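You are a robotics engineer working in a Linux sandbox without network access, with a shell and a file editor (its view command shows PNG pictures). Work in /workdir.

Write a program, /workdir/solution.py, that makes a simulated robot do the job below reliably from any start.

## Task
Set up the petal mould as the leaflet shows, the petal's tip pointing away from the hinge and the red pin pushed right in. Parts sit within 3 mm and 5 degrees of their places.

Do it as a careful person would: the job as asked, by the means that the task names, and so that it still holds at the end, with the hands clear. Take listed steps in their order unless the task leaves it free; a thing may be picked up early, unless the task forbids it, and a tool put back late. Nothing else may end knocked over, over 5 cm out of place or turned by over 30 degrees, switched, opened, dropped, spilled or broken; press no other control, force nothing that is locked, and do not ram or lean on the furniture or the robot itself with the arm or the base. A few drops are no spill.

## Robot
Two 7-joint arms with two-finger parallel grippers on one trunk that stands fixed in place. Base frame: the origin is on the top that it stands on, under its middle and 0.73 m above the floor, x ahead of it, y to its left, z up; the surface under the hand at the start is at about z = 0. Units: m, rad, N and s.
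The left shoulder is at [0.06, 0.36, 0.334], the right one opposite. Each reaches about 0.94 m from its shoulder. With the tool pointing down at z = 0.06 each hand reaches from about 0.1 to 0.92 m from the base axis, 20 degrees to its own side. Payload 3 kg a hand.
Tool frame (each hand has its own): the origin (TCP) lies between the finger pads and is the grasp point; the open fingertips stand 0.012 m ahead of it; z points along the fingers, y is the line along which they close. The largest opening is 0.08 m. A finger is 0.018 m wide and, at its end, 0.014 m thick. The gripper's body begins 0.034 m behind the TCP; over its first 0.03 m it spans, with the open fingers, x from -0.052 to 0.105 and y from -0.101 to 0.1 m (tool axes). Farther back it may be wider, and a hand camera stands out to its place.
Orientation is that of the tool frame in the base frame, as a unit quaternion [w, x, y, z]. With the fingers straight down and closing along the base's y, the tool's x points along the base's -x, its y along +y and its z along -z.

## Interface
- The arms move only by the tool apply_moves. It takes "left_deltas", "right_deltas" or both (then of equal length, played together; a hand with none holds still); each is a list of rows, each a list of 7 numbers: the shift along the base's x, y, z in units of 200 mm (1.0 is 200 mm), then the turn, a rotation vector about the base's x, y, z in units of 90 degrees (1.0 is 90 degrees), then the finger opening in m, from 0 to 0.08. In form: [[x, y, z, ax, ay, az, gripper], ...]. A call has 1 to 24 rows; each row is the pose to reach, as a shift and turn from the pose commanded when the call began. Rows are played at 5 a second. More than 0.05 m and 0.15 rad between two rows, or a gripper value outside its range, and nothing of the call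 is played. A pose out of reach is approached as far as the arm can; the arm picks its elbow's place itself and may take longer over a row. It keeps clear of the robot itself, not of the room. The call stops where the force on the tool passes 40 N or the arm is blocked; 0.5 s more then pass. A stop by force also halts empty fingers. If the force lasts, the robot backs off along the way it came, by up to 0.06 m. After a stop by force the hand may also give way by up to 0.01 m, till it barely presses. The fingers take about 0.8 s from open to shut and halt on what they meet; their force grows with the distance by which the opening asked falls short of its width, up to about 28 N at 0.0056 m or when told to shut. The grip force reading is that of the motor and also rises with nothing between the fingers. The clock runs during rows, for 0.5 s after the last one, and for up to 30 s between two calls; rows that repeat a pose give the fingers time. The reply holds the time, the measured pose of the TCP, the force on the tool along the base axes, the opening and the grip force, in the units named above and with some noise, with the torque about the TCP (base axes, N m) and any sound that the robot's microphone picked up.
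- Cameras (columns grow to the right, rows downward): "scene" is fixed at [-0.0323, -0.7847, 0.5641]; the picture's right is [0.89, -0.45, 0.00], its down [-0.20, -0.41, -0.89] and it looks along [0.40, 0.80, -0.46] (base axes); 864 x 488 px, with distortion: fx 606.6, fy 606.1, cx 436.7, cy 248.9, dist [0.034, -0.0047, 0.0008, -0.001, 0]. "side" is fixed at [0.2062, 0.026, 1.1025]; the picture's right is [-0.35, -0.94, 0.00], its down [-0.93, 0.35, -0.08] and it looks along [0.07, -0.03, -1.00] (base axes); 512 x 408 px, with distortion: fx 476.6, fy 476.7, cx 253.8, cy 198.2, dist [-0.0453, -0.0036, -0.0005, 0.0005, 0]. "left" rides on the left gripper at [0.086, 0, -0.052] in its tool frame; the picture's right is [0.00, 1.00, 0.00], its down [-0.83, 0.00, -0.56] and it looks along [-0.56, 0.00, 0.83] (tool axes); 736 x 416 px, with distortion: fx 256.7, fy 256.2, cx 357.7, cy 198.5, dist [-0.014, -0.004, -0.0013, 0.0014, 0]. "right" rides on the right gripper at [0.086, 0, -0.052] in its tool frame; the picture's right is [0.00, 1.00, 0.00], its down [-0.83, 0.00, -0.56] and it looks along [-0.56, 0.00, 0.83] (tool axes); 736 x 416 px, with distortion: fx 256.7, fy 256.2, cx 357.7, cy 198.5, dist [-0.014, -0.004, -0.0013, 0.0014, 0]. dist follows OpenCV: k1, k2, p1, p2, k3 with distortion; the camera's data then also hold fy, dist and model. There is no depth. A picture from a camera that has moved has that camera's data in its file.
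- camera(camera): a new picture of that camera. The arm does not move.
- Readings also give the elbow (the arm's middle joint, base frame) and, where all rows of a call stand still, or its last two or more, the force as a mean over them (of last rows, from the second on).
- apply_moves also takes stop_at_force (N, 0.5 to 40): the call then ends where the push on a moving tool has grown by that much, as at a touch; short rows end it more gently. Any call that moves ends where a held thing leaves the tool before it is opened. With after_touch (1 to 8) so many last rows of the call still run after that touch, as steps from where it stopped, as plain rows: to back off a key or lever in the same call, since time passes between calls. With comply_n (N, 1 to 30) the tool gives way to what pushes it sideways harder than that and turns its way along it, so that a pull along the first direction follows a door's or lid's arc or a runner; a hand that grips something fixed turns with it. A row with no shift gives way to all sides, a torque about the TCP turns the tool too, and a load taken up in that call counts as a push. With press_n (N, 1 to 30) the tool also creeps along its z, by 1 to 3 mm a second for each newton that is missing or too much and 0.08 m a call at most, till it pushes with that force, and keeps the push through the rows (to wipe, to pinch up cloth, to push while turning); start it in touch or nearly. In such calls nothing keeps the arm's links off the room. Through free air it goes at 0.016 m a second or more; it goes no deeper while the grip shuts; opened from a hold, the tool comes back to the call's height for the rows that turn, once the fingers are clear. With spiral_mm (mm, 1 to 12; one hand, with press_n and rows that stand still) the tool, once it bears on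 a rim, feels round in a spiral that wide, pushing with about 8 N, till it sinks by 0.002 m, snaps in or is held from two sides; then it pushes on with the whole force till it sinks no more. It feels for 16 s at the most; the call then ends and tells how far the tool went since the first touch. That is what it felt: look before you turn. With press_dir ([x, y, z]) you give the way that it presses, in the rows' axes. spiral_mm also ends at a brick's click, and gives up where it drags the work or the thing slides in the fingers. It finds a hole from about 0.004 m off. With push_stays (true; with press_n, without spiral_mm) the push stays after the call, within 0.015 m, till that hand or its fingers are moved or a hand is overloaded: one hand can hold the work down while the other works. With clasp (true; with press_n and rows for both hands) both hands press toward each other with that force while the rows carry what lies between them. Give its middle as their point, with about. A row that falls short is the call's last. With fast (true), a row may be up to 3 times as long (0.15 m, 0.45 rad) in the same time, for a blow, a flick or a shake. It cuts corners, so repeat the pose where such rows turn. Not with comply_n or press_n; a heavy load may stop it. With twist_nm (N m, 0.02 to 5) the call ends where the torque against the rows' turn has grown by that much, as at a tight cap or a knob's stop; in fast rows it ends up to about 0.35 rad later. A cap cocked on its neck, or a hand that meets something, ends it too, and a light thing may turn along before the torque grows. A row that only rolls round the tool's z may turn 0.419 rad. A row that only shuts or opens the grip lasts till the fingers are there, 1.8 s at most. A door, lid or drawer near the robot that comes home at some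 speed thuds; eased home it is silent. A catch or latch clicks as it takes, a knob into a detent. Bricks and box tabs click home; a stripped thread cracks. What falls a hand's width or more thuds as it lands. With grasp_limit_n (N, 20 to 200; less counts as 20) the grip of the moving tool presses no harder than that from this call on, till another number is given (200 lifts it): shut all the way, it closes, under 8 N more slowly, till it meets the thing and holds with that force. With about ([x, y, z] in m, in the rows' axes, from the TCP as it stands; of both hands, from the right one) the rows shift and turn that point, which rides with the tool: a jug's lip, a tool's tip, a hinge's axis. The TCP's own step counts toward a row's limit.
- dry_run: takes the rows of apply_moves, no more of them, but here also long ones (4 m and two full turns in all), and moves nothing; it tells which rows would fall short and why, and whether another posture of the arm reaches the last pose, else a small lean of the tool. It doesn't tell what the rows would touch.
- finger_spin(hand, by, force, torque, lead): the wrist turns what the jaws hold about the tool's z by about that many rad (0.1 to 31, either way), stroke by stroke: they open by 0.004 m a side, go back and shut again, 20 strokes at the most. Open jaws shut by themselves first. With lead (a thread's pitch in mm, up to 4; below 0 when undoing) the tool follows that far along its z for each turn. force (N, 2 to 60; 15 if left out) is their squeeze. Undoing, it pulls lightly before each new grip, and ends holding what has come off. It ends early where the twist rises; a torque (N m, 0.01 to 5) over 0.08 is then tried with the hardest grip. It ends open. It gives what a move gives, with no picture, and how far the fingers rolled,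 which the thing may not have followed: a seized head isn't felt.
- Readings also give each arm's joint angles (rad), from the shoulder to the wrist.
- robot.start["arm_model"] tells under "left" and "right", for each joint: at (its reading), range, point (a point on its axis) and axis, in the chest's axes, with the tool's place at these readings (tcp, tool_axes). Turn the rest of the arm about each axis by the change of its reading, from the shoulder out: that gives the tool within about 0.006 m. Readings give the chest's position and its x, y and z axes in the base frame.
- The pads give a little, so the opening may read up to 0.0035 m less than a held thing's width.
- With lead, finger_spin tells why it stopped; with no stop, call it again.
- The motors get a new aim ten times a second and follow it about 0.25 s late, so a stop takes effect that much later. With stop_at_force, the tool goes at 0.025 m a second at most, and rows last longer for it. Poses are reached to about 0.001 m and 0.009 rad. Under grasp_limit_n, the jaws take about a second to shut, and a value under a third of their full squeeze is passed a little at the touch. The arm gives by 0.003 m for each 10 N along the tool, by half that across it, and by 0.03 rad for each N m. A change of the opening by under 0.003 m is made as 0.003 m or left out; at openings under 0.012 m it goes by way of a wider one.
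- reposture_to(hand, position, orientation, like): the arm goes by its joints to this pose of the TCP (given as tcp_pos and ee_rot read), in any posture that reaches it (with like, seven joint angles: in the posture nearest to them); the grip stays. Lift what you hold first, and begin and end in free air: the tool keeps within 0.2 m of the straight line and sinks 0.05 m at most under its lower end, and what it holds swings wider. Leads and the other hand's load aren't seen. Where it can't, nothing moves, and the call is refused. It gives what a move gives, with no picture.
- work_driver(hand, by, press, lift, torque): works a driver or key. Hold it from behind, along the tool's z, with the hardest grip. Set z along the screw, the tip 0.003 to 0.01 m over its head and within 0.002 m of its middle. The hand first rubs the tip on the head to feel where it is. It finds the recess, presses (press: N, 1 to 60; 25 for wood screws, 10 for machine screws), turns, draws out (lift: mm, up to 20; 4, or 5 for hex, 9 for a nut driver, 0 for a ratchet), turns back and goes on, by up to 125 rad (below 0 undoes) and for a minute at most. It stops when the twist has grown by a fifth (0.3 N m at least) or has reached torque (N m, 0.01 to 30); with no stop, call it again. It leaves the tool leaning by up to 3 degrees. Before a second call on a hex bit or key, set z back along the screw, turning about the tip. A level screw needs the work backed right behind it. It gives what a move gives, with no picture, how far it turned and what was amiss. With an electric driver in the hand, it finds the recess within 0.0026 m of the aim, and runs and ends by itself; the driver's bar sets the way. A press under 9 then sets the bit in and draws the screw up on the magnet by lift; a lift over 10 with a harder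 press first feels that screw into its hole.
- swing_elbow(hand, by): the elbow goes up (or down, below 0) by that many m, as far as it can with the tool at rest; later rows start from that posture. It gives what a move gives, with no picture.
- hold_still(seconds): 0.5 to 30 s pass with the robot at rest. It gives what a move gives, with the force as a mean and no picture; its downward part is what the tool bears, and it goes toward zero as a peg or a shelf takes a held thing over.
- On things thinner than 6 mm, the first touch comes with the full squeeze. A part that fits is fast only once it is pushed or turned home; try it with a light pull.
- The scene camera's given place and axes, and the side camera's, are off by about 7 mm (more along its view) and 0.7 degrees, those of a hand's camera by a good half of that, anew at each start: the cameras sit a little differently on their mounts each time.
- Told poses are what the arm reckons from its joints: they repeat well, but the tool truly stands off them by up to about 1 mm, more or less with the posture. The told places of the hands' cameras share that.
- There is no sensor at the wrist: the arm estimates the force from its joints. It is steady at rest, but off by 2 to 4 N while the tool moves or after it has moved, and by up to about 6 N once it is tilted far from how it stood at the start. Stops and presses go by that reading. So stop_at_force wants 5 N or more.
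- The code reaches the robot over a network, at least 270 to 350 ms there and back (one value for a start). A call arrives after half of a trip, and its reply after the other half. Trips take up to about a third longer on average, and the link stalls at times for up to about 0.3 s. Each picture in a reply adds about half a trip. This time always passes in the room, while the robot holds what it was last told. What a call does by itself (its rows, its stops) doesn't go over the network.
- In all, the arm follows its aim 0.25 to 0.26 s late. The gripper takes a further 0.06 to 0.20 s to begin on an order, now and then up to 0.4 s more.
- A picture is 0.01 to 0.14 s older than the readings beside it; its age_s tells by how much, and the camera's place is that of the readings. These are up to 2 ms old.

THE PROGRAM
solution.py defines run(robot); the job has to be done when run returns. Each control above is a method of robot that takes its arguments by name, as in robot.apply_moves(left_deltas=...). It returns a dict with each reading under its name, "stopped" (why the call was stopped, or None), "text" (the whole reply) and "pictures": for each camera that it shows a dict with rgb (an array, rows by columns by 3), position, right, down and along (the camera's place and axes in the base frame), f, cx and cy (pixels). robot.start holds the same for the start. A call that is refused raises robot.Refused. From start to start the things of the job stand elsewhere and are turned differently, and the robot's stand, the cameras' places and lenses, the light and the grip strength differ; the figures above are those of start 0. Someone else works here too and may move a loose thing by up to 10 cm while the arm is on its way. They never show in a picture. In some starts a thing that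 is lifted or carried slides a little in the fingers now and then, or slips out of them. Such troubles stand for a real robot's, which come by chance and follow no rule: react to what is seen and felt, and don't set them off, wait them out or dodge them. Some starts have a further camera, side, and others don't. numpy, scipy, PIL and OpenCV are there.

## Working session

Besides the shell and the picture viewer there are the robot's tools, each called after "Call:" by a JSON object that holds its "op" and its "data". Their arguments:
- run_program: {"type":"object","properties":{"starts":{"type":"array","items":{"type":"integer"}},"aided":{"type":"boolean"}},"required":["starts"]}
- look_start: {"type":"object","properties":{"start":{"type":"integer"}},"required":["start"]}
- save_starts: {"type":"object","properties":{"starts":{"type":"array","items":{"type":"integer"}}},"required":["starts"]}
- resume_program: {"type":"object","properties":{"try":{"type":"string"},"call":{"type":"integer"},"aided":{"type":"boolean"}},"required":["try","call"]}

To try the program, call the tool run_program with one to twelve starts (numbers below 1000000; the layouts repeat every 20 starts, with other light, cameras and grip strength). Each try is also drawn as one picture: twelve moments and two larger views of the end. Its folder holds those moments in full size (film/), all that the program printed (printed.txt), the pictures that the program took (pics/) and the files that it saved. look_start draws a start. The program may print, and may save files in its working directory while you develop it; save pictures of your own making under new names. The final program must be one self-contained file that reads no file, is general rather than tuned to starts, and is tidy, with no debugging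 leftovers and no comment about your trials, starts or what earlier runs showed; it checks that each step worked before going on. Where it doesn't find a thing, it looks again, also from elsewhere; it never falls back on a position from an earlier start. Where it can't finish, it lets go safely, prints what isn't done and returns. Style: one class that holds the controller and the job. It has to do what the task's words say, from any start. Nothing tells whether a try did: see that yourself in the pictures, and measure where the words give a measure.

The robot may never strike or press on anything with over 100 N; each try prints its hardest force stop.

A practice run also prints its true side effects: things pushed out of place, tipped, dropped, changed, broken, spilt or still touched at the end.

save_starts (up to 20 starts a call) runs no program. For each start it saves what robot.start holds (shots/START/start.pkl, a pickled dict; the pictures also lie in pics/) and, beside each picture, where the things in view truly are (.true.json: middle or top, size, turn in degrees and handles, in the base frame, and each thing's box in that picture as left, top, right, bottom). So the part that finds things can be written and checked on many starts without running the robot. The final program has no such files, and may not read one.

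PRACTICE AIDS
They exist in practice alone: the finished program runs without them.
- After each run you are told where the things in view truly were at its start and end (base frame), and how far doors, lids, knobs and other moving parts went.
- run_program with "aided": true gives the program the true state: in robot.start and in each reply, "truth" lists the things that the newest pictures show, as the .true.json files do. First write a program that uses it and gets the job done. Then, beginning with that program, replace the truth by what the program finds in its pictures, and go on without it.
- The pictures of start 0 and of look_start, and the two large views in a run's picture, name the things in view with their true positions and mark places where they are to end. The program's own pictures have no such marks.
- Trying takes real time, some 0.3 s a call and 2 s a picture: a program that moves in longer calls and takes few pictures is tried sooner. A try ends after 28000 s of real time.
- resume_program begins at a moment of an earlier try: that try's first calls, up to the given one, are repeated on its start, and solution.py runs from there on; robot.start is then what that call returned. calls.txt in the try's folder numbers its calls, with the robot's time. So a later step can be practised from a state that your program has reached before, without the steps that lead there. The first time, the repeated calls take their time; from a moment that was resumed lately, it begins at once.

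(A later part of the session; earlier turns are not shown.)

```bash
cd /workdir; ls; wc -l src/*; cat src/a_geometry.py
```

```text
__pycache__
base.pkl
build.sh
cal.pkl
cal1.py
cal3.npy
cal4.npz
cal4b.npz
dev.py
ed.py
elb.py
ev.sh
explore_base.py
final_0620.py
final_1110.py
fitbase.py
fitparts.py
fk.py
geo.py
lg.sh
log.txt
mont.py
ov.py
p1.py
p2.py
p3.py
p4.py
p5.py
pics
raw.py
runs
shape.py
shots
slips.py
solution.py
src
src_bak1
src_bak_0255
src_bak_0430
src_bak_0600
src_bak_0950
start0
stats.py
t.py
t1.py
t_a.py
t_cal.py
t_cal2.py
t_cast.py
t_cast2.py
t_cast3.py
t_deg.py
t_dig.py
t_dim.py
t_err.py
t_find.py
t_held.py
t_lay.py
t_leaf.py
t_led.py
t_pin.py
t_pin2.py
t_plan.py
t_see.py
t_tmp.py
t_tum.py
v
  283 src/a_geometry.py
  484 src/b_vision.py
 1146 src/c_job.py
 1913 total
"""Sets up the petal mould: grid, sieve, deckle, plunger, lever, hinge pin, weight.

Every part has a model of its edges. The models are fitted to the pictures of
the hand cameras, whose mounts are first calibrated on the mould's base.
Poses are 4 x 4 matrices in the robot's base frame. Models are written in mm,
with +X towards the petal's tip, the lever's peg or the pin's point.
"""
from functools import lru_cache, partial
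from itertools import combinations, islice, product
from types import SimpleNamespace

import cv2
import numpy as np
from scipy.optimize import least_squares
from scipy.spatial import cKDTree
from scipy.spatial.transform import Rotation

MM = 0.001
DEG = np.pi / 180
BOARD = 0.009       # height of the craft board's top over the table


# ---------------------------------------------------------------- poses

def pose(shift=(0, 0, 0), turn=(0, 0, 0)):
    out = np.eye(4)
    out[:3, :3] = cv2.Rodrigues(np.array(turn, float))[0]
    out[:3, 3] = shift
    return out


def yawed(angle, shift=(0, 0, 0)):
    return pose(shift, (0, 0, angle))


def inverse(frame):
    return np.linalg.inv(frame)


def carried(frame, points):
    return points @ frame[:3, :3].T + frame[:3, 3]


def lowest(points, frame):
    return carried(frame, points)[:, 2].min()


def raised(frame, height):
    return pose((0, 0, height)) @ frame


def turn_of(frame):
    return Rotation.from_matrix(frame[:3, :3]).as_rotvec()


def yaw_of(frame):
    return np.arctan2(frame[1, 0], frame[0, 0])


def tilt_of(frame):
    return np.arccos(np.clip(frame[2, 2], -1, 1))


def unrolled(frame):
    """The pose, turned about its X axis till its Y axis is level."""
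    return frame @ pose(turn=(-np.arctan2(frame[2, 1], frame[2, 2]), 0, 0))


def wrapped(angle):
    return (angle + np.pi) % (2 * np.pi) - np.pi


def apart(a, b):
    """Distance and angle between two poses."""
    return np.linalg.norm(a[:3, 3] - b[:3, 3]), np.linalg.norm(turn_of(inverse(a) @ b))


def near(a, b, distance, angle):
    gap, turn = apart(a, b)
    return gap < distance and turn < angle


def unit(vectors):
    return vectors / (np.linalg.norm(vectors, axis=-1, keepdims=True) + 1e-15)


def tool_pose(place, heading, lean=0.0):
    """Fingers down, the camera on the side of `heading`; `lean` lifts the camera."""
    return yawed(heading, place) @ pose(turn=(np.pi, 0, 0)) @ pose(turn=(0, lean, 0))


# ---------------------------------------------------------------- models

def circle(radius, middle=(0, 0), count=24):
    angles = np.arange(count) * 2 * np.pi / count
    return np.c_[np.cos(angles), np.sin(angles)] * radius + middle


def rectangle(x0, x1, y0, y1):
    return np.array([[x0, y0], [x1, y0], [x1, y1], [x0, y1]], float)


def lifted(outline, level, axis=2):
    return np.insert(np.array(outline, float), axis, level, axis=1)


def prism(outline, low, high, axis=2):
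    return [lifted(outline, low, axis), lifted(outline, high, axis)]


def turned(profile, middle=(0, 0), axis=2, count=24):
    return [lifted(circle(radius, middle, count), level, axis) for level, radius in profile]


def petal(grow=0.0):
    x = np.linspace(-55, 55, 12)
    half = np.array([10.1, 13.7, 16.7, 19.3, 20.8, 21.5, 21.0, 19.7, 17.2, 13.3, 8.4, 3.0])
    outline = np.vstack([np.c_[x, -half], np.c_[x, half][::-1]])
    along = unit(np.roll(outline, -1, 0) - outline)
    after = np.c_[along[:, 1], -along[:, 0]]
    before = np.roll(after, 1, 0)
    return outline + grow * (after + before) / (1 + (after * before).sum(1))[:, None]


def rounded_slab(length, width, height, radius):
    rings = []
    for level, start in ((radius, -90), (height - radius, 0)):
        for rise in (start + np.arange(0, 91, 30)) * DEG:
            r = radius * np.cos(rise) + 0.05
            outline = [(sx * (length / 2 - radius) + r * np.cos(a), sy * (width / 2 - radius) + r * np.sin(a))
                       for k, (sx, sy) in enumerate([(1, 1), (-1, 1), (-1, -1), (1, -1)])
                       for a in (90 * k + np.arange(0, 91, 30)) * DEG]
            rings.append(lifted(outline, level + radius * np.sin(rise)))
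    return rings


def convex_solid(rings):
    """Bounding planes and edges (ends, normals of both faces) of a stack of rings."""
    rings = np.array(rings) * MM
    ahead = np.roll(rings, -1, 1)
    sides = unit(np.cross(ahead[1:] - rings[:-1], rings[1:] - ahead[:-1]))
    sides *= np.sign((sides * (rings[1:] + ahead[:-1] - 2 * rings.mean((0, 1)))).sum())
    axis = unit(rings[-1].mean(0) - rings[0].mean(0))
    cap = np.tile(axis, (1, rings.shape[1], 1))
    faces = np.concatenate([-cap, sides, cap])
    edges = [(rings[i, j], ahead[i, j], faces[i, j], faces[i + 1, j]) for i, j in np.ndindex(rings.shape[:2])]
    edges += [(rings[i, j], rings[i + 1, j], sides[i, j - 1], sides[i, j]) for i, j in np.ndindex(sides.shape[:2])]
    normals = np.vstack([sides.reshape(-1, 3), -axis, axis])
    return (normals, (rings.reshape(-1, 3) @ normals.T).max(0)), edges


def model(solids, lines=(), paint=(), boxes=None, step=2.0, bore=None, rolls=False):
    """A thing: points along its edges, solids that hide, boxes that bump, spots of known colour.

    lines: (outline, normal) of holes and seams in a face. paint: (colour, spots).
    boxes: (x0, x1, y0, y1, z0, z1, corner radius); those of the solids if left out.
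    bore: a solid that is cut out, so that one sees through it. rolls: it is round about its X axis.
    """
    planes, edges = [], []
    for rings in solids:
        bounds, more = convex_solid(rings)
        planes.append(bounds)
        edges += more
    creases = len(edges)
    for outline, normal in lines:
        edges += [(a * MM, b * MM, normal, normal) for a, b in zip(outline, np.roll(outline, -1, 0))]
    start, end, face1, face2 = (np.array(column, float) for column in zip(*edges))
    counts = np.maximum(1, np.round(np.linalg.norm(end - start, axis=1) / (step * MM))).astype(int)
    edge = np.repeat(np.arange(len(edges)), counts)
    share = np.concatenate([(np.arange(n) + 0.5) / n for n in counts])
    points = start[edge] + share[:, None] * (end - start)[edge]
    exposed = sum((points @ n.T - d).max(1) < 0.2 * MM for n, d in planes) < 2
    edge, points = edge[exposed], points[exposed]
    if boxes is None:
        boxes = [np.r_[np.c_[np.vstack(r).min(0), np.vstack(r).max(0)].ravel(), 0] for r in solids]
    boxes = np.array(boxes, float) * MM
    sparse = points[np.unique(np.round(points / (5 * MM)), axis=0, return_index=True)[1]]
    return SimpleNamespace(
        points=points, along=unit(end - start)[edge], face1=face1[edge], face2=face2[edge],
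        rounded=((face1 * face2).sum(1)[edge] > 0.84) & (edge < creases),
        planes=planes, bore=bore and convex_solid(bore)[0], rolls=rolls,
        paint=[(colour, np.array(spots, float) * MM) for colour, spots in paint], sparse=sparse,
        box_middle=(boxes[:, 0:6:2] + boxes[:, 1:6:2]) / 2, box_half=(boxes[:, 1:6:2] - boxes[:, 0:6:2]) / 2,
        box_round=boxes[:, 6], reach=np.linalg.norm(points, axis=1).max())


def block(*boxes):
    return model([prism(rectangle(*box[:4]), *box[4:]) for box in boxes], step=6.0)


def spots(xs, ys, zs):
    return list(product(xs, ys, zs))


def base_model():
    solids, lines = [rounded_slab(260, 110, 14.4, 3.6)], []
    for a in (1, -1):
        for b in (1, -1):
            side = [(b * 28.6, 5), (b * 33.5, 5), (b * 33.5, 44), (b * 31, 44), (b * 28.6, 39.5)]
            end = [(5 + a * x, z) for x, z in ((70.6, 5), (75.7, 5), (75.7, 44), (73.1, 44), (70.6, 39.5))]
            solids += [prism(side, 5 + a * 46, 5 + a * 73, axis=0), prism(end, b * 12, b * 33.7, axis=1)]
        cheek = [(a * y, z) for y, z in ((8.7, 5), (16.6, 5), (16.6, 108), (11.6, 108), (8.7, 103.4))]
        solids += [prism(rectangle(5 + a * 48, 5 + a * 66, -30, 30), 5, 20), prism(cheek, -114.5, -82.9, axis=0)]
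        lines.append((lifted(circle(4.4, (-99.7, 92), 16), a * 16.6, axis=1), (0, a, 0)))
    back = [(-121.8, 5), (-114.3, 5), (-114.3, 103), (-117.4, 108), (-121.8, 108)]
    solids += [prism(back, -16.6, 16.6, axis=1), prism(rectangle(-115, -94.6, -10, 10), 5, 82)]
    return model(solids, lines, [("pale", spots((-120, -60, 0, 60, 100, 120), (-45, 45), (14.5,)))], step=3.0)


def leaflet_model():
    face = prism([(0, 2), (3, 0), (144, 261), (141, 263)], -210, 210, axis=1)
    steps = [(0.536 * z, 193, -210, 210, z, z + 15, 0) for z in range(0, 260, 15)]
    return model([face], [], [("pale", spots((3.5,), range(-200, 201, 40), (9,)))], steps, step=4.0)


def part_models():
    plate, up = rectangle(-70, 70, -28, 28), (0, 0, 1)
    slots = [(lifted(rectangle(x - 2.1, x + 2.1, -22, 22), 8), up) for x in np.arange(-6, 7) * 10.36]
    rim = np.arange(-60, 61, 20)
    return {
        "base": base_model(),
        "leaflet": leaflet_model(),
        "grid": model([prism(plate, 0, 8)], slots, [("black", spots(rim, (-25, 25), (8,)))]),
        "sieve": model([prism(plate, 0, 6)], [(lifted(rectangle(-64.2, 64.2, -22.4, 22.4), 6), up)],
                       [("brass", spots(rim, (-25.2, 25.2), (6,))), ("steel", spots(rim, (-12, 12), (6,)))]),
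        "deckle": model([prism(plate, 0, 20)], [(lifted(petal(0.85), level), up) for level in (0, 17)],
                        [("beech", spots((-64, -45, 45, 64), (-22, 22), (20,)) + spots((-64, 64), (0,), (20,)))],
                        bore=prism(petal(1.3), -1, 21)),
        "plunger": model([prism(petal(), 0, 24), turned([(10, 9), (48, 9)])], [],
                         [("purple", spots((-48, -35, -20, 20, 35), (-6, 6), (24,)) + [(47, 0, 24), (0, 0, 48)])],
                         [(-55, 55, -10, 10, 0, 24, 4), (-45, 40, -21, 21, 0, 24, 20), (-9, 9, -9, 9, 0, 48, 9)]),
        "lever": model([prism(rectangle(-106, 106, -8, 8), 0, 20),
                        turned([(10, 4), (39, 4), (42, 2.2)], (93, 0), count=16)],
                       [(lifted(circle(4.3, (-92, 10), 16), 8 * a, axis=1), (0, a, 0)) for a in (1, -1)],
                       [("brown", spots(np.arange(-100, 81, 15), (0,), (20,))),
                        ("steel", spots((93,), (0,), (28, 31, 34, 37)))]),
        "pin": model([turned([(-32, 7.5), (-30.9, 8.5), (-29.5, 9), (-12.6, 9)], axis=0),
                      turned([(-20, 4), (28, 4), (32, 1.3)], axis=0, count=16)], [],
                     [("red", spots((-26, -22, -18), (-5, 5), (2,))), ("steel", spots((0, 8, 14), (0,), (0,)))],
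                     rolls=True),
        "weight": model([turned([(0, 22), (25.6, 22)], count=36)], [(lifted(circle(5.3, count=16), 25.6), up)],
                        [("black", lifted(circle(14, count=10), 25.6))], [(-22, 22, -22, 22, 0, 26, 22)]),
    }


SHAPES = part_models()


def finger_boxes(opening):
    """Tip and shank of both fingers, in mm in the tool's frame."""
    half = opening / MM / 2
    return [(-x, x, side * (half + near), side * (half + far), z0, z1) for side in (1, -1)
            for x, near, far, z0, z1 in ((9.5, 0, 14.5, -8, 12), (11, 3, 21, -20, -8), (11, 8, 28, -36, -20))]


@lru_cache
def hand_model(opening):
    body, camera, wrist = (-52, 36, -102, 102, -110, -34), (30, 112, -20, 20, -95, -40), (-65, 65, -65, 65, -260, -110)
    return block(body, camera, wrist, *finger_boxes(opening))


def box_distance(shape, points):
    beyond = np.abs(points[:, None] - shape.box_middle) - shape.box_half
    plan = beyond[..., :2] + shape.box_round[:, None]
    across = np.linalg.norm(np.maximum(plan, 0), axis=2) + np.minimum(plan.max(2), 0) - shape.box_round
    both = np.stack([across, beyond[..., 2]], axis=2)
    return (np.linalg.norm(np.maximum(both, 0), axis=2) + np.minimum(both.max(2), 0)).min()


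def clearance(shape, frame, things, enough=0.03):
    """Least gap between a posed shape and a list of (shape, pose), up to `enough`."""
    gap = enough
    for other, where in things:
        between = inverse(where) @ frame
        if np.linalg.norm(between[:3, 3]) > shape.reach + other.reach + gap:
            continue
        for a, b, into in ((shape, other, between), (other, shape, inverse(between))):
            points = carried(into, a.sparse)
            low, high = (b.box_middle - b.box_half).min(0), (b.box_middle + b.box_half).max(0)
            points = points[((points > low - enough) & (points < high + enough)).all(1)]
            if len(points):
                gap = min(gap, box_distance(b, points))
    return gap
```

```bash
cd /workdir; cat src/b_vision.py
```

```text
# ---------------------------------------------------------------- vision

# Ranges of log(R/G), log(B/G) and log(G), with the board's blue at (-0.30, 0.31, 0).
COLOURS = {
    "pale": ((-0.10, 0.14), (-0.18, 0.10), (0.10, 2.0)),
    "black": ((-0.12, 0.14), (-0.15, 0.12), (-3.0, 0.05)),
    "steel": ((-0.14, 0.18), (-0.22, 0.16), (-0.8, 2.0)),
    "brass": ((0.02, 0.35), (-1.60, -0.15), (0.0, 2.0)),
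    "bright": ((-0.10, 0.30), (-1.60, 0.10), (0.10, 2.0)),
    "beech": ((0.10, 0.34), (-0.55, -0.18), (-0.05, 1.2)),
    "brown": ((0.27, 0.60), (-0.55, -0.12), (-1.5, 0.25)),
    "purple": ((0.35, 1.20), (0.22, 0.90), (-2.0, 0.6)),
    "red": ((0.62, 2.00), (-0.40, 0.15), (-2.0, 0.6)),
    "blue": ((-0.60, -0.16), (0.16, 0.60), (-1.2, 0.8)),
}
FOUND = 0.4         # least rank of a fit that counts as a sighting
PLAIN = 0.62        # rank of a sighting that leaves no doubt
NUDGES = np.array(spots((0, 3, -3), (0, 3, -3), (0,))) * MM     # fresh starts for a fit that may be one edge off
CELL = 0.0025       # grain of the plan in which things are searched for
PLAN_X, PLAN_Y = np.arange(0.10, 0.72, CELL), np.arange(-0.68, 0.72, CELL)


def slack_of(shift, turn):
    return np.r_[np.array(shift) * MM, np.array(turn) * DEG]


LYING = slack_of((6, 6, 0.3), (0.1, 0.1, 6))
TILTED = slack_of((4, 4, 4), (4, 4, 3))
ASKEW = slack_of((10, 10, 12), (12, 12, 8))
GRIPPED = slack_of((4, 0.7, 3), (0.5, 3, 0.7))
SEATED = slack_of((0.7, 0.7, 0.1), (0.05, 0.05, 0.7))


def looks(colour, height, outlines, yaws, levels=(0,), dip=0, doubts=(0,), pivot=0, tumbles=()):
    """How a thing looks from above: outlines at a height over its origin, which lies at one of the levels.

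    dip: how far its X axis points down at any level but the first, which is where it belongs.
    doubts: turns about the pivot, a place on its X axis, that the outlines hardly tell apart.
    tumbles: the poses, from its upright one, in which it can rest on its side.
    """
    about = pose((pivot * MM, 0, 0))
    return SimpleNamespace(colour=colour, height=height, outlines=outlines, yaws=yaws, levels=levels, tumbles=tumbles,
                           dip=pose(turn=(0, dip * DEG, 0)),
                           doubts=[about @ yawed(doubt * DEG) @ inverse(about) for doubt in doubts])


def on_its_side(width, height, yaws=(0,)):
    return [yawed(yaw * DEG) @ pose(np.array([0, side * height, width]) * MM / 2, (side * np.pi / 2, 0, 0))
            for yaw, side in product(yaws, (1, -1))]


PLATE, EITHER_WAY = rectangle(-70, 70, -28, 28), (0, 180)
LOOKS = {
    "base": looks("pale", 14.4, [rectangle(-130, 130, -55, 55)], range(0, 180, 5), doubts=EITHER_WAY),
    "leaflet": looks("pale", 2, [rectangle(1, 16, -210, 210)], np.arange(-30, 31, 1.5), levels=(-9,)),
    "plunger": looks("purple", 24, [petal()], range(0, 360, 8), doubts=EITHER_WAY, tumbles=on_its_side(43, 28)),
    "pin": looks("red", 0, [rectangle(-32, -13, -9, 9), rectangle(-12, 30, -4, 4)], range(0, 360, 5),
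                 levels=(18, 7.4, -1.6), dip=7, doubts=(0, 6, -6), pivot=-22),
    "sieve": looks("bright", 6, [PLATE], range(0, 180, 6), levels=(10, 0), tumbles=on_its_side(56, 6)),
    "grid": looks("black", 8, [PLATE], range(0, 180, 6), levels=(10, 0), tumbles=on_its_side(56, 8)),
    "weight": looks("black", 25.6, [circle(22)], [0], tumbles=on_its_side(44, 26, range(0, 180, 30))[::2]),
    "lever": looks("brown", 20, [rectangle(-106, 106, -8, 8)], range(0, 180, 3), doubts=EITHER_WAY,
                   tumbles=on_its_side(16, 20)),
    "deckle": looks("beech", 20, [PLATE, petal(1.5)], range(0, 360, 6), doubts=EITHER_WAY,
                    tumbles=on_its_side(56, 20)),
}


def blueness(rgb):
    return np.log(rgb[..., 2] ** 2 / rgb[..., 0] / rgb[..., 1])


def board_colour(rgb, known):
    """The board's colour in a picture, or the known one if it is out of sight. With none known, it is the bluest."""
    usual = np.percentile(blueness(rgb), 93) if known is None else blueness(known)
    board = np.abs(blueness(rgb) - usual) < 0.3
    return np.median(rgb[board], axis=0) if known is None or board.mean() > 0.04 else known


def make_view(picture, tool, opening, mount, board):
    """Prepares a hand camera's picture. `board` is the board's colour as this camera last showed it."""
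    left, _, right = np.linalg.svd(np.column_stack([picture["right"], picture["down"], picture["along"]]))
    told = pose(picture["position"])
    told[:3, :3] = left @ right
    rgb = picture["rgb"].astype(np.float32)
    soft = cv2.GaussianBlur(rgb, (0, 0), 0.9) + 4
    board = board_colour(soft, board)
    red, green, blue = np.log(soft / board).transpose(2, 0, 1)
    view = SimpleNamespace(
        told=told, tool=tool, camera=told @ mount, board=board,
        image=cv2.GaussianBlur(rgb, (0, 0), 0.6) * np.float32(88 / board[1]),
        tone=np.stack([red - green - 0.30, blue - green + 0.31, green], axis=2).astype(np.float32),
        focal=np.array([picture["f"], picture.get("fy", picture["f"])]),
        middle=np.array([picture["cx"], picture["cy"]]), dist=np.array(picture.get("dist", np.zeros(5))))
    hidden = np.ones(rgb.shape[:2], np.uint8)
    hidden[5:int(0.925 * len(rgb)), 5:-5] = 0
    for x0, x1, y0, y1, z0, z1 in finger_boxes(max(opening - 2 * MM, 0)):
        corners = np.array(spots((x0 - 1, x1 + 1), (y0, y1 + 3 * np.sign(y1)), (z0, z1 + 1.5))) * MM
        cv2.fillConvexPoly(hidden, cv2.convexHull(project(view, carried(view.tool, corners)).astype(np.int32)), 1)
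    view.free = (1 - hidden).astype(np.float32)
    return view


def project(view, points, camera=None):
    camera = view.camera if camera is None else camera
    local = (points - camera[:3, 3]) @ camera[:3, :3]
    flat = np.clip(local[..., :2] / np.maximum(local[..., 2:], 1e-4), -2, 2)
    x, y = flat[..., 0], flat[..., 1]
    k1, k2, p1, p2, k3 = view.dist
    r2 = x * x + y * y
    gain = 1 + r2 * (k1 + r2 * (k2 + r2 * k3))
    bent = np.stack([x * gain + 2 * p1 * x * y + p2 * (r2 + 2 * x * x),
                     y * gain + 2 * p2 * x * y + p1 * (r2 + 2 * y * y)], axis=-1)
    return bent * view.focal + view.middle


def sample(image, pixels, method=cv2.INTER_LINEAR):
    shape = pixels.shape[:-1] + image.shape[2:]
    if not pixels.size:
        return np.zeros(shape, np.float32)
    table = pixels.astype(np.float32).reshape(len(pixels), -1, 2)
    return cv2.remap(image, table, None, method).reshape(shape)


def likeness(tone, colour):
    low, high = np.array(COLOURS[colour], np.float32).T
    outside = np.maximum(low - tone, tone - high) / np.array([0.08, 0.08, 0.2], np.float32)
    return np.clip(1 - outside.max(-1), 0, 1)


def passage(planes, start, ray):
    """The shares of their length at which rays enter and leave a convex solid."""
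    normals, offsets = planes
    slope = ray @ normals.T
    cut = (offsets - 0.15 * MM - start @ normals.T) / np.where(np.abs(slope) < 1e-12, 1e-12, slope)
    return np.where(slope < 0, cut, 0).max(1), np.where(slope >= 0, cut, 1).min(1)


def in_sight(view, points, things):
    """Which points are in the picture and hidden neither by the hand nor by the things."""
    seen = sample(view.free, project(view, points)) > 0.99
    for shape, frame in things:
        index = np.flatnonzero(seen)
        into = inverse(frame)
        start = carried(into, points[index])
        ray = carried(into, view.camera[:3, 3]) - start
        for planes in shape.planes:
            enter, leave = passage(planes, start, ray)
            hidden = enter < leave
            if shape.bore:
                bore_enter, bore_leave = passage(shape.bore, start, ray)
                hidden &= (bore_enter > enter) | (bore_leave < leave)
            seen[index[hidden]] = False
    return seen


def shown_edges(view, shape, frame, others):
    """Indices of the edge points that show and have no parallel edge close by, and the share in sight."""
    sight = unit(carried(inverse(frame), view.camera[:3, 3]) - shape.points)
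    a, b = (sight * shape.face1).sum(1), (sight * shape.face2).sum(1)
    index = np.flatnonzero(np.where(shape.rounded, a * b < 0, np.maximum(a, b) > 0.05))
    facing = len(index)
    index = index[in_sight(view, carried(frame, shape.points[index]), [(shape, frame), *others])]
    share = len(index) / facing
    if len(index) > 1:
        pixels, along = edge_pixels(view, shape, frame, index)
        i, j = cKDTree(pixels).query_pairs(4.0, output_type="ndarray").T
        step = pixels[j] - pixels[i]
        spacing = np.abs(step[:, 0] * along[i, 1] - step[:, 1] * along[i, 0])
        crowded = (np.abs((along[i] * along[j]).sum(1)) > 0.9) & (spacing > 0.7) & (spacing < 2.2)
        index = np.delete(index, np.r_[i[crowded], j[crowded]])
    return index, share


def edge_pixels(view, shape, frame, index):
    pixels = project(view, carried(frame, shape.points[index]))
    ahead = project(view, carried(frame, shape.points[index] + 0.1 * MM * shape.along[index]))
    return pixels, unit(ahead - pixels)


def match_edges(view, shape, frame, index, span):
    """Finds the picture's edge across each model point: its pixel, normal, offset and strength.

    Span and offset count pixels, or thirds of a millimetre for points so near that a pixel is less.
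    """
    pixels, along = edge_pixels(view, shape, frame, index)
    depth = carried(inverse(view.camera) @ frame, shape.points[index])[:, 2:]
    zoom = np.maximum(1, view.focal[0] * MM / 3 / depth)
    across = np.c_[-along[:, 1], along[:, 0]] * zoom
    steps = np.arange(-span - 1, span + 1.01, 0.5)
    line = pixels[:, None] + steps[:, None] * across[:, None]
    profile = sum(sample(view.image, line + side * along[:, None], cv2.INTER_CUBIC) for side in (-1.2, 0, 1.2)) / 3
    slope = np.linalg.norm(profile[:, 2:] - profile[:, :-2], axis=2)
    inner, offsets = slope[:, 1:-1], steps[2:-2]
    peaks = (inner > slope[:, :-2]) & (inner >= slope[:, 2:])
    merit = np.where(peaks, np.sqrt(inner) * np.exp(-0.5 * (offsets / (0.7 * span)) ** 2) * (inner > 3), 0)
    best, rows = merit.argmax(1), np.arange(len(index))
    before, top, after = (slope[rows, best + k] for k in range(3))
    offset = offsets[best] + np.clip(0.25 * (before - after) / np.minimum(before - 2 * top + after, -1e-6), -0.5, 0.5)
    strength = np.clip((top - 2.5) / 6, 0, 1) * (merit.max(1) > 0)
    return pixels + offset[:, None] * across, across / zoom ** 2, offset, strength


def robust_step(residuals, size, weights, prior, scale):
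    """One robust least-squares solve; `prior` gives further, plain residuals."""
    def total(change):
        miss = residuals(change) / scale
        return np.r_[0.5 * weights * np.sign(miss) * np.sqrt(np.log1p(miss ** 2)), prior(change)]
    return least_squares(total, np.zeros(size), method="lm", x_scale=MM, max_nfev=12 * size).x


def misses(view, frame, points, found, across, camera=None):
    return ((project(view, carried(frame, points), camera) - found) * across).sum(1)


def fit(views, shape, start, slack, others=(), spans=(8, 5, 3, 2, 1.5), pivot=np.eye(4)):
    """Fits a shape to one or more views. `slack` is the start's uncertainty along and about the pivot's axes."""
    total = np.zeros(6)

    def placed(change):
        return start @ pivot @ pose(change[:3], change[3:]) @ inverse(pivot)

    for span in spans:
        frame, matches, weights = placed(total), [], []
        for view in views:
            index, _ = shown_edges(view, shape, frame, others)
            if len(index) >= 10:
                found, across, _, strength = match_edges(view, shape, frame, index, span)
                matches.append((view, shape.points[index], found, across))
                weights.append(strength)
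        if not matches:
            break

        def residuals(change):
            moved = placed(total + change)
            return np.concatenate([misses(view, moved, *match) for view, *match in matches])

        total = total + robust_step(residuals, 6, np.concatenate(weights), lambda change: (total + change) / slack,
                                    max(0.5, span / 3))
    frame = unrolled(placed(total)) if shape.rolls else placed(total)
    rank, edges, colour, share = np.mean([judge(view, shape, frame, others) for view in views], axis=0)
    result = SimpleNamespace(pose=frame, rank=rank, edges=edges, colour=colour, share=share)  #dev
    result.view = views[-1]  #dev
    return result  #dev
    #final return SimpleNamespace(pose=frame, rank=rank, edges=edges, colour=colour, share=share)


def judge(view, shape, frame, others=()):
    """How well a view bears out a pose, each from 0 to 1: in all, by edges, by colours, and the share in sight."""
    index, share = shown_edges(view, shape, frame, others)
    if len(index) < 10:
        return 0.0, 0.0, 0.0, share
    _, _, offset, strength = match_edges(view, shape, frame, index, 1.5)
    edges = (strength * np.exp(-0.5 * (offset / 0.8) ** 2)).mean()
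    votes = []
    for colour, places in shape.paint:
        places = carried(frame, places)
        places = places[in_sight(view, places, others)]
        votes.extend(likeness(sample(view.tone, project(view, places)), colour))
    colour = np.mean(votes) if votes else 0.7
    return edges * colour * share ** 0.25, edges, colour, share


def best_first(results):
    return sorted(results, key=lambda result: -result.rank)


def base_as_seen(views, around):
    """Where each view by itself puts the base, though the camera may sit well off its told place."""
    look, shape, slack, either_way = LOOKS["base"], SHAPES["base"], slack_of((6, 6, 6), (0.5, 0.5, 2)), ([], [])
    for view in views:
        places = [place for level in (0, 10, -10)
                  for place in likely_places(view, look, BOARD + level * MM, (), around)[:1]]
        for doubt, results in zip(look.doubts, either_way):
            starts = [start for place in [around] + places for start in (place, place @ yawed(np.pi))
                      if near(start, around @ doubt, np.inf, np.pi / 2)]
            results += best_first([fit([view], shape, start, slack, (), (10, 7, 5, 3, 2)) for start in starts])[:1]
    return [result.pose for result in max(either_way, key=lambda results: sum(result.rank for result in results))]


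def calibrate(views, around):
    """The camera's offset on its mount, the base's place on the board, and the worst view's edge score."""
    shape, slack = SHAPES["base"], np.r_[np.full(3, 4 * MM), np.full(3, 0.4 * DEG), 0.05, 0.05, 0.3]
    seen = base_as_seen(views, around)
    start = flattened(seen[1], (0,))

    def state(change):
        return pose(change[:3], change[3:6]), pose((change[6], change[7], 0)) @ start @ yawed(change[8])

    def stepped(total, frames, span):
        matches = []
        for view, frame in zip(views, frames):
            index, _ = shown_edges(view, shape, frame, ())
            matches.append((view, shape.points[index], *match_edges(view, shape, frame, index, span)))

        def residuals(change):
            offset, place = state(total + change)
            return np.concatenate([misses(view, place, *match[:3], view.told @ offset) for view, *match in matches])

        return total + robust_step(residuals, 9, 0.4 * np.concatenate([match[5] for match in matches]),
                                   lambda change: (total + change) / slack, max(0.5, span / 3))

    def mounted(total):
        mount, frame = state(total)
        for view in views:
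            view.camera = view.told @ mount
        return mount, frame

    def refined(total):
        for span in (4, 3, 2, 1.5, 1.5):
            total = stepped(total, [mounted(total)[1]] * len(views), span)
        mount, frame = mounted(total)
        return mount, frame, min(judge(view, shape, frame)[1] for view in views)

    rough = stepped(np.zeros(9), seen, 4)
    nudges = [np.r_[shift @ views[0].told[:3, :3], 0, 0, 0, shift[:2], 0] for shift in NUDGES]
    return max((refined(rough + nudge) for nudge in nudges), key=lambda result: result[2])


def plan_picture(view, xs, ys, height, colour, things):
    """The view laid flat on a level plane: likeness to a colour and the lie of its edges."""
    pixels = project(view, np.stack([*np.meshgrid(xs, ys), np.full((len(ys), len(xs)), height)], axis=2))
    free = view.free.copy()
    for shape, frame in things:
        corners = carried(frame, shape.sparse)
        corners = corners[carried(inverse(view.camera), corners)[:, 2] > 0.02]
        if len(corners) > 2:
            cv2.fillConvexPoly(free, cv2.convexHull(project(view, corners).astype(np.int32)), 0)
    valid = cv2.erode((sample(free, pixels) > 0.99).astype(np.float32), np.ones((3, 3)))
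    tone = sample(view.tone, pixels)
    dx, dy = (cv2.Sobel(tone, cv2.CV_32F, *order, scale=1 / 8) for order in ((1, 0), (0, 1)))
    energy = (dx * dx + dy * dy).sum(2) + 0.05 ** 2
    layers = [likeness(tone, colour), (dx * dx - dy * dy).sum(2) / energy, 2 * (dx * dy).sum(2) / energy]
    return np.stack(layers, axis=2) * valid[..., None]


def board_extent(views):
    """The least and the greatest (x, y) of the blue board."""
    blue = np.max([plan_picture(view, PLAN_X, PLAN_Y, BOARD, "blue", ())[..., 0] for view in views], axis=0)
    rows, columns = np.nonzero(cv2.erode(blue, np.ones((5, 5))) > 0.8)
    return np.percentile(np.c_[PLAN_X[columns], PLAN_Y[rows]], (0.3, 99.7), axis=0)


def stencil(outlines, yaw):
    """What plan_picture gives for the first outline filled with colour and edges along all of them."""
    outlines = [carried(yawed(yaw), lifted(o, 0))[:, :2] * MM / CELL for o in outlines]
    half = int(max(np.abs(o).max() for o in outlines)) + 5
    inside = np.zeros((2 * half + 1,) * 2, np.uint8)
    for outline, value in zip(outlines, (1, 0)):
        cv2.fillPoly(inside, [np.round((outline + half) * 16).astype(np.int32)], value, shift=4)
    around = cv2.dilate(inside, np.ones((7, 7))) - inside
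    layers = np.zeros(inside.shape + (3,), np.float32)
    layers[..., 0] = inside / inside.sum() - around / around.sum()
    count = 0
    for outline in outlines:
        for a, b in zip(outline, np.roll(outline, -1, 0)):
            angle = 2 * np.arctan2(a[0] - b[0], b[1] - a[1])
            for x, y in np.round(np.linspace(a, b, int(np.linalg.norm(b - a)) + 2)[:-1]).astype(int) + half:
                layers[y, x, 1:] += np.cos(angle), np.sin(angle)
                count += 1
    layers[..., 1:] /= count
    return layers


def likely_places(view, look, level, things, around=None):
    """The flat poses at which a thing's outlines match a view best, anywhere or around a pose."""
    xs, ys = PLAN_X, PLAN_Y
    if around is not None:
        radius = 0.12 + MM * np.abs(look.outlines[0]).max()
        xs, ys = (np.arange(middle - radius, middle + radius, CELL) for middle in around[:2, 3])
    layers = plan_picture(view, xs, ys, level + look.height * MM, look.colour, things)
    if layers[..., 0].sum() < 10:
        return []
    best, best_yaw = np.zeros((2, len(ys), len(xs)), np.float32)
    for yaw in np.array(look.yaws) * DEG:
        pattern = stencil(look.outlines, yaw)
        padded = cv2.copyMakeBorder(layers, *[len(pattern) // 2] * 4, cv2.BORDER_CONSTANT)
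        match = cv2.matchTemplate(padded, pattern, cv2.TM_CCORR)
        best_yaw[match > best] = yaw
        best = np.maximum(best, match)
    places = []
    while len(places) < 3 and best.max() > 0.4:
        row, column = np.unravel_index(best.argmax(), best.shape)
        places.append(yawed(best_yaw[row, column], (xs[column], ys[row], level)))
        cv2.circle(best, (int(column), int(row)), 6, 0, -1)
    return places


def flattened(frame, levels):
    level = min(levels, key=lambda level: abs(BOARD + level * MM - frame[2, 3]))
    return yawed(yaw_of(frame), (*frame[:2, 3], BOARD + level * MM))


def fit_loose(views, shape, start, slack, others):
    """A fit that may leave the level. It ranks lower, the more so if it sinks into something or hangs in the air."""
    result = fit(views, shape, start, slack, others)
    gap = min(lowest(shape.sparse, result.pose), clearance(shape, result.pose, others, 0.045)) / MM
    result.rank -= 0.1 + 0.02 * max(0, -3 - gap) + 0.01 * max(0, gap - 25)
    return result


def slid_fits(views, shape, results, others):
    """Fits from along the length of the best one, if that is poor: a long part's ends count little in a fit."""
    starts = [best.pose @ pose((shift * MM, 0, 0)) for best in best_first(results)[:1] if best.rank < 0.8
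              for shift in range(-27, 28, 6)]
    return [fit_loose(views, shape, start, TILTED, others) for start in starts]


def search(views, name, others, last, around, riders=()):
    """Fits of a thing that lies about on the board. riders: (shape, pose) of what sits on it."""
    look, shape = LOOKS[name], SHAPES[name]
    starts = [] if last is None else [flattened(last, look.levels)]
    for level in look.levels:
        starts += likely_places(views[-1], look, BOARD + level * MM, others, around)
    results = []
    for start, doubt in product(starts, look.doubts):
        astray = abs(start[2, 3] - BOARD - look.levels[0] * MM) > 3 * MM
        start = start @ doubt @ (look.dip if astray else np.eye(4))
        results.append(fit(views, shape, start, LYING, others + [(rider, start @ on) for rider, on in riders]))
        results[-1].rank -= 0.06 * astray
    if name in SEATS:
        starts = [result.pose for result in best_first(results)[:3]]
        if all(result.rank < 0.88 for result in results):
            starts += [start @ doubt @ tumble
                       for start, doubt, tumble in product(starts[:1], look.doubts, look.tumbles)]
        starts += [] if last is None else [last]
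        results += [fit_loose(views, shape, start, TILTED, others) for start in starts]
        results += slid_fits(views, shape, results, others)
    return results


def leanings(name):
    """The poses on the base in which a plate lies half in the guides and half on them."""
    look, floor = LOOKS[name], SEATS[name].pose[2, 3] / MM
    low_edges = [(side, pose(np.array([5, side * y, floor]) * MM, (side * np.arctan2(44 - floor, 31 - y), 0, 0)))
                 for side, y in product((1, -1), (-20, -12, -4, 4)) if look.outlines[0] is PLATE]
    return [edge @ pose((0, side * 28 * MM, 0)) @ doubt for (side, edge), doubt in product(low_edges, look.doubts)]


def search_askew(views, name, others, around, base):
    """Fits of a part that lies at a slant, on its side, or in or on the mould."""
    look, shape = LOOKS[name], SHAPES[name]
    places = [place for level in (8, 28, 50, 75, 105)
              for place in likely_places(views[-1], look, BOARD + level * MM, (), around)[:2]]
    slants = [pose(turn=np.array(turn) * DEG) for turn in ((0, 0, 0), (20, 0, 0), (-20, 0, 0), (0, 14, 0), (0, -14, 0))]
    starts = [place @ doubt @ slant for place, doubt, slant in product(places, look.doubts, slants)]
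    ledges = [pose(np.array([5, 48 * side, 14.4]) * MM, (25 * DEG * side, 0, 0)) for side in (1, -1)]
    starts += [base @ ledge @ tumble for ledge, tumble in product(ledges, look.tumbles)]
    starts += [base @ on for on in [SEATS[name].pose, *leanings(name)]]
    rough = [fit(views, shape, start, ASKEW, others, (10, 6, 4)) for start in starts]
    shifts = [pose((0, share * shape.points[:, 1].max(), 0)) for share in np.linspace(-1, 1, 5)]
    starts = [flattened(place, (0,)) @ shift @ doubt @ tumble
              for place, shift, doubt, tumble in product(places[:3], shifts, look.doubts, look.tumbles)]
    rough += [fit(views, shape, start, LYING, others, (10, 6, 4), inverse(start) @ pose(start[:3, 3]))
              for start in starts]
    results = [fit_loose(views, shape, result.pose, ASKEW, others) for result in best_first(rough)[:6]]
    return results + slid_fits(views, shape, results, others)


def rank_in_shade(result):
    """The rank of a fit right under the hand, whose shadow dulls the colours."""
    return result.edges * (1 + result.colour) / 2


def fit_gripped(view, shape, last, others):
    """Fits a part that is free to slide and to pitch in the fingers. `last` is its pose in the tool's frame."""
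    def attempt(x, y, z, pitch, spans):
        start = view.tool @ pose(np.array([x, y, z]) * MM, (0, pitch * DEG, 0)) @ last
        return fit([view], shape, start, GRIPPED, others, spans, inverse(last))

    def worth(result):
        gap, turn = apart(view.tool, result.pose @ inverse(last))
        return rank_in_shade(result) * result.share ** 0.25 - 0.004 * (gap / MM + turn / DEG)

    results = [attempt(0, 0, 0, 0, (8, 5, 3, 2, 1.5))]
    if results[0].edges < 0.75 or not near(view.tool, results[0].pose @ inverse(last), 2 * MM, 2 * DEG):
        starts = spots((0, 5, -5), (1, -1), (0,)) + spots((0,), (0,), (6, 12, 18))
        rough = [attempt(*start, pitch, (10, 6, 4)) for start, pitch in product(starts, (0, 4, -4, 9, -9))]
        for result in sorted(rough, key=worth)[-4:]:
            held = inverse(view.tool) @ result.pose
            results.append(fit([view], shape, result.pose, GRIPPED, others, (5, 3, 2, 1.5), inverse(held)))
    return max(results, key=worth)
```

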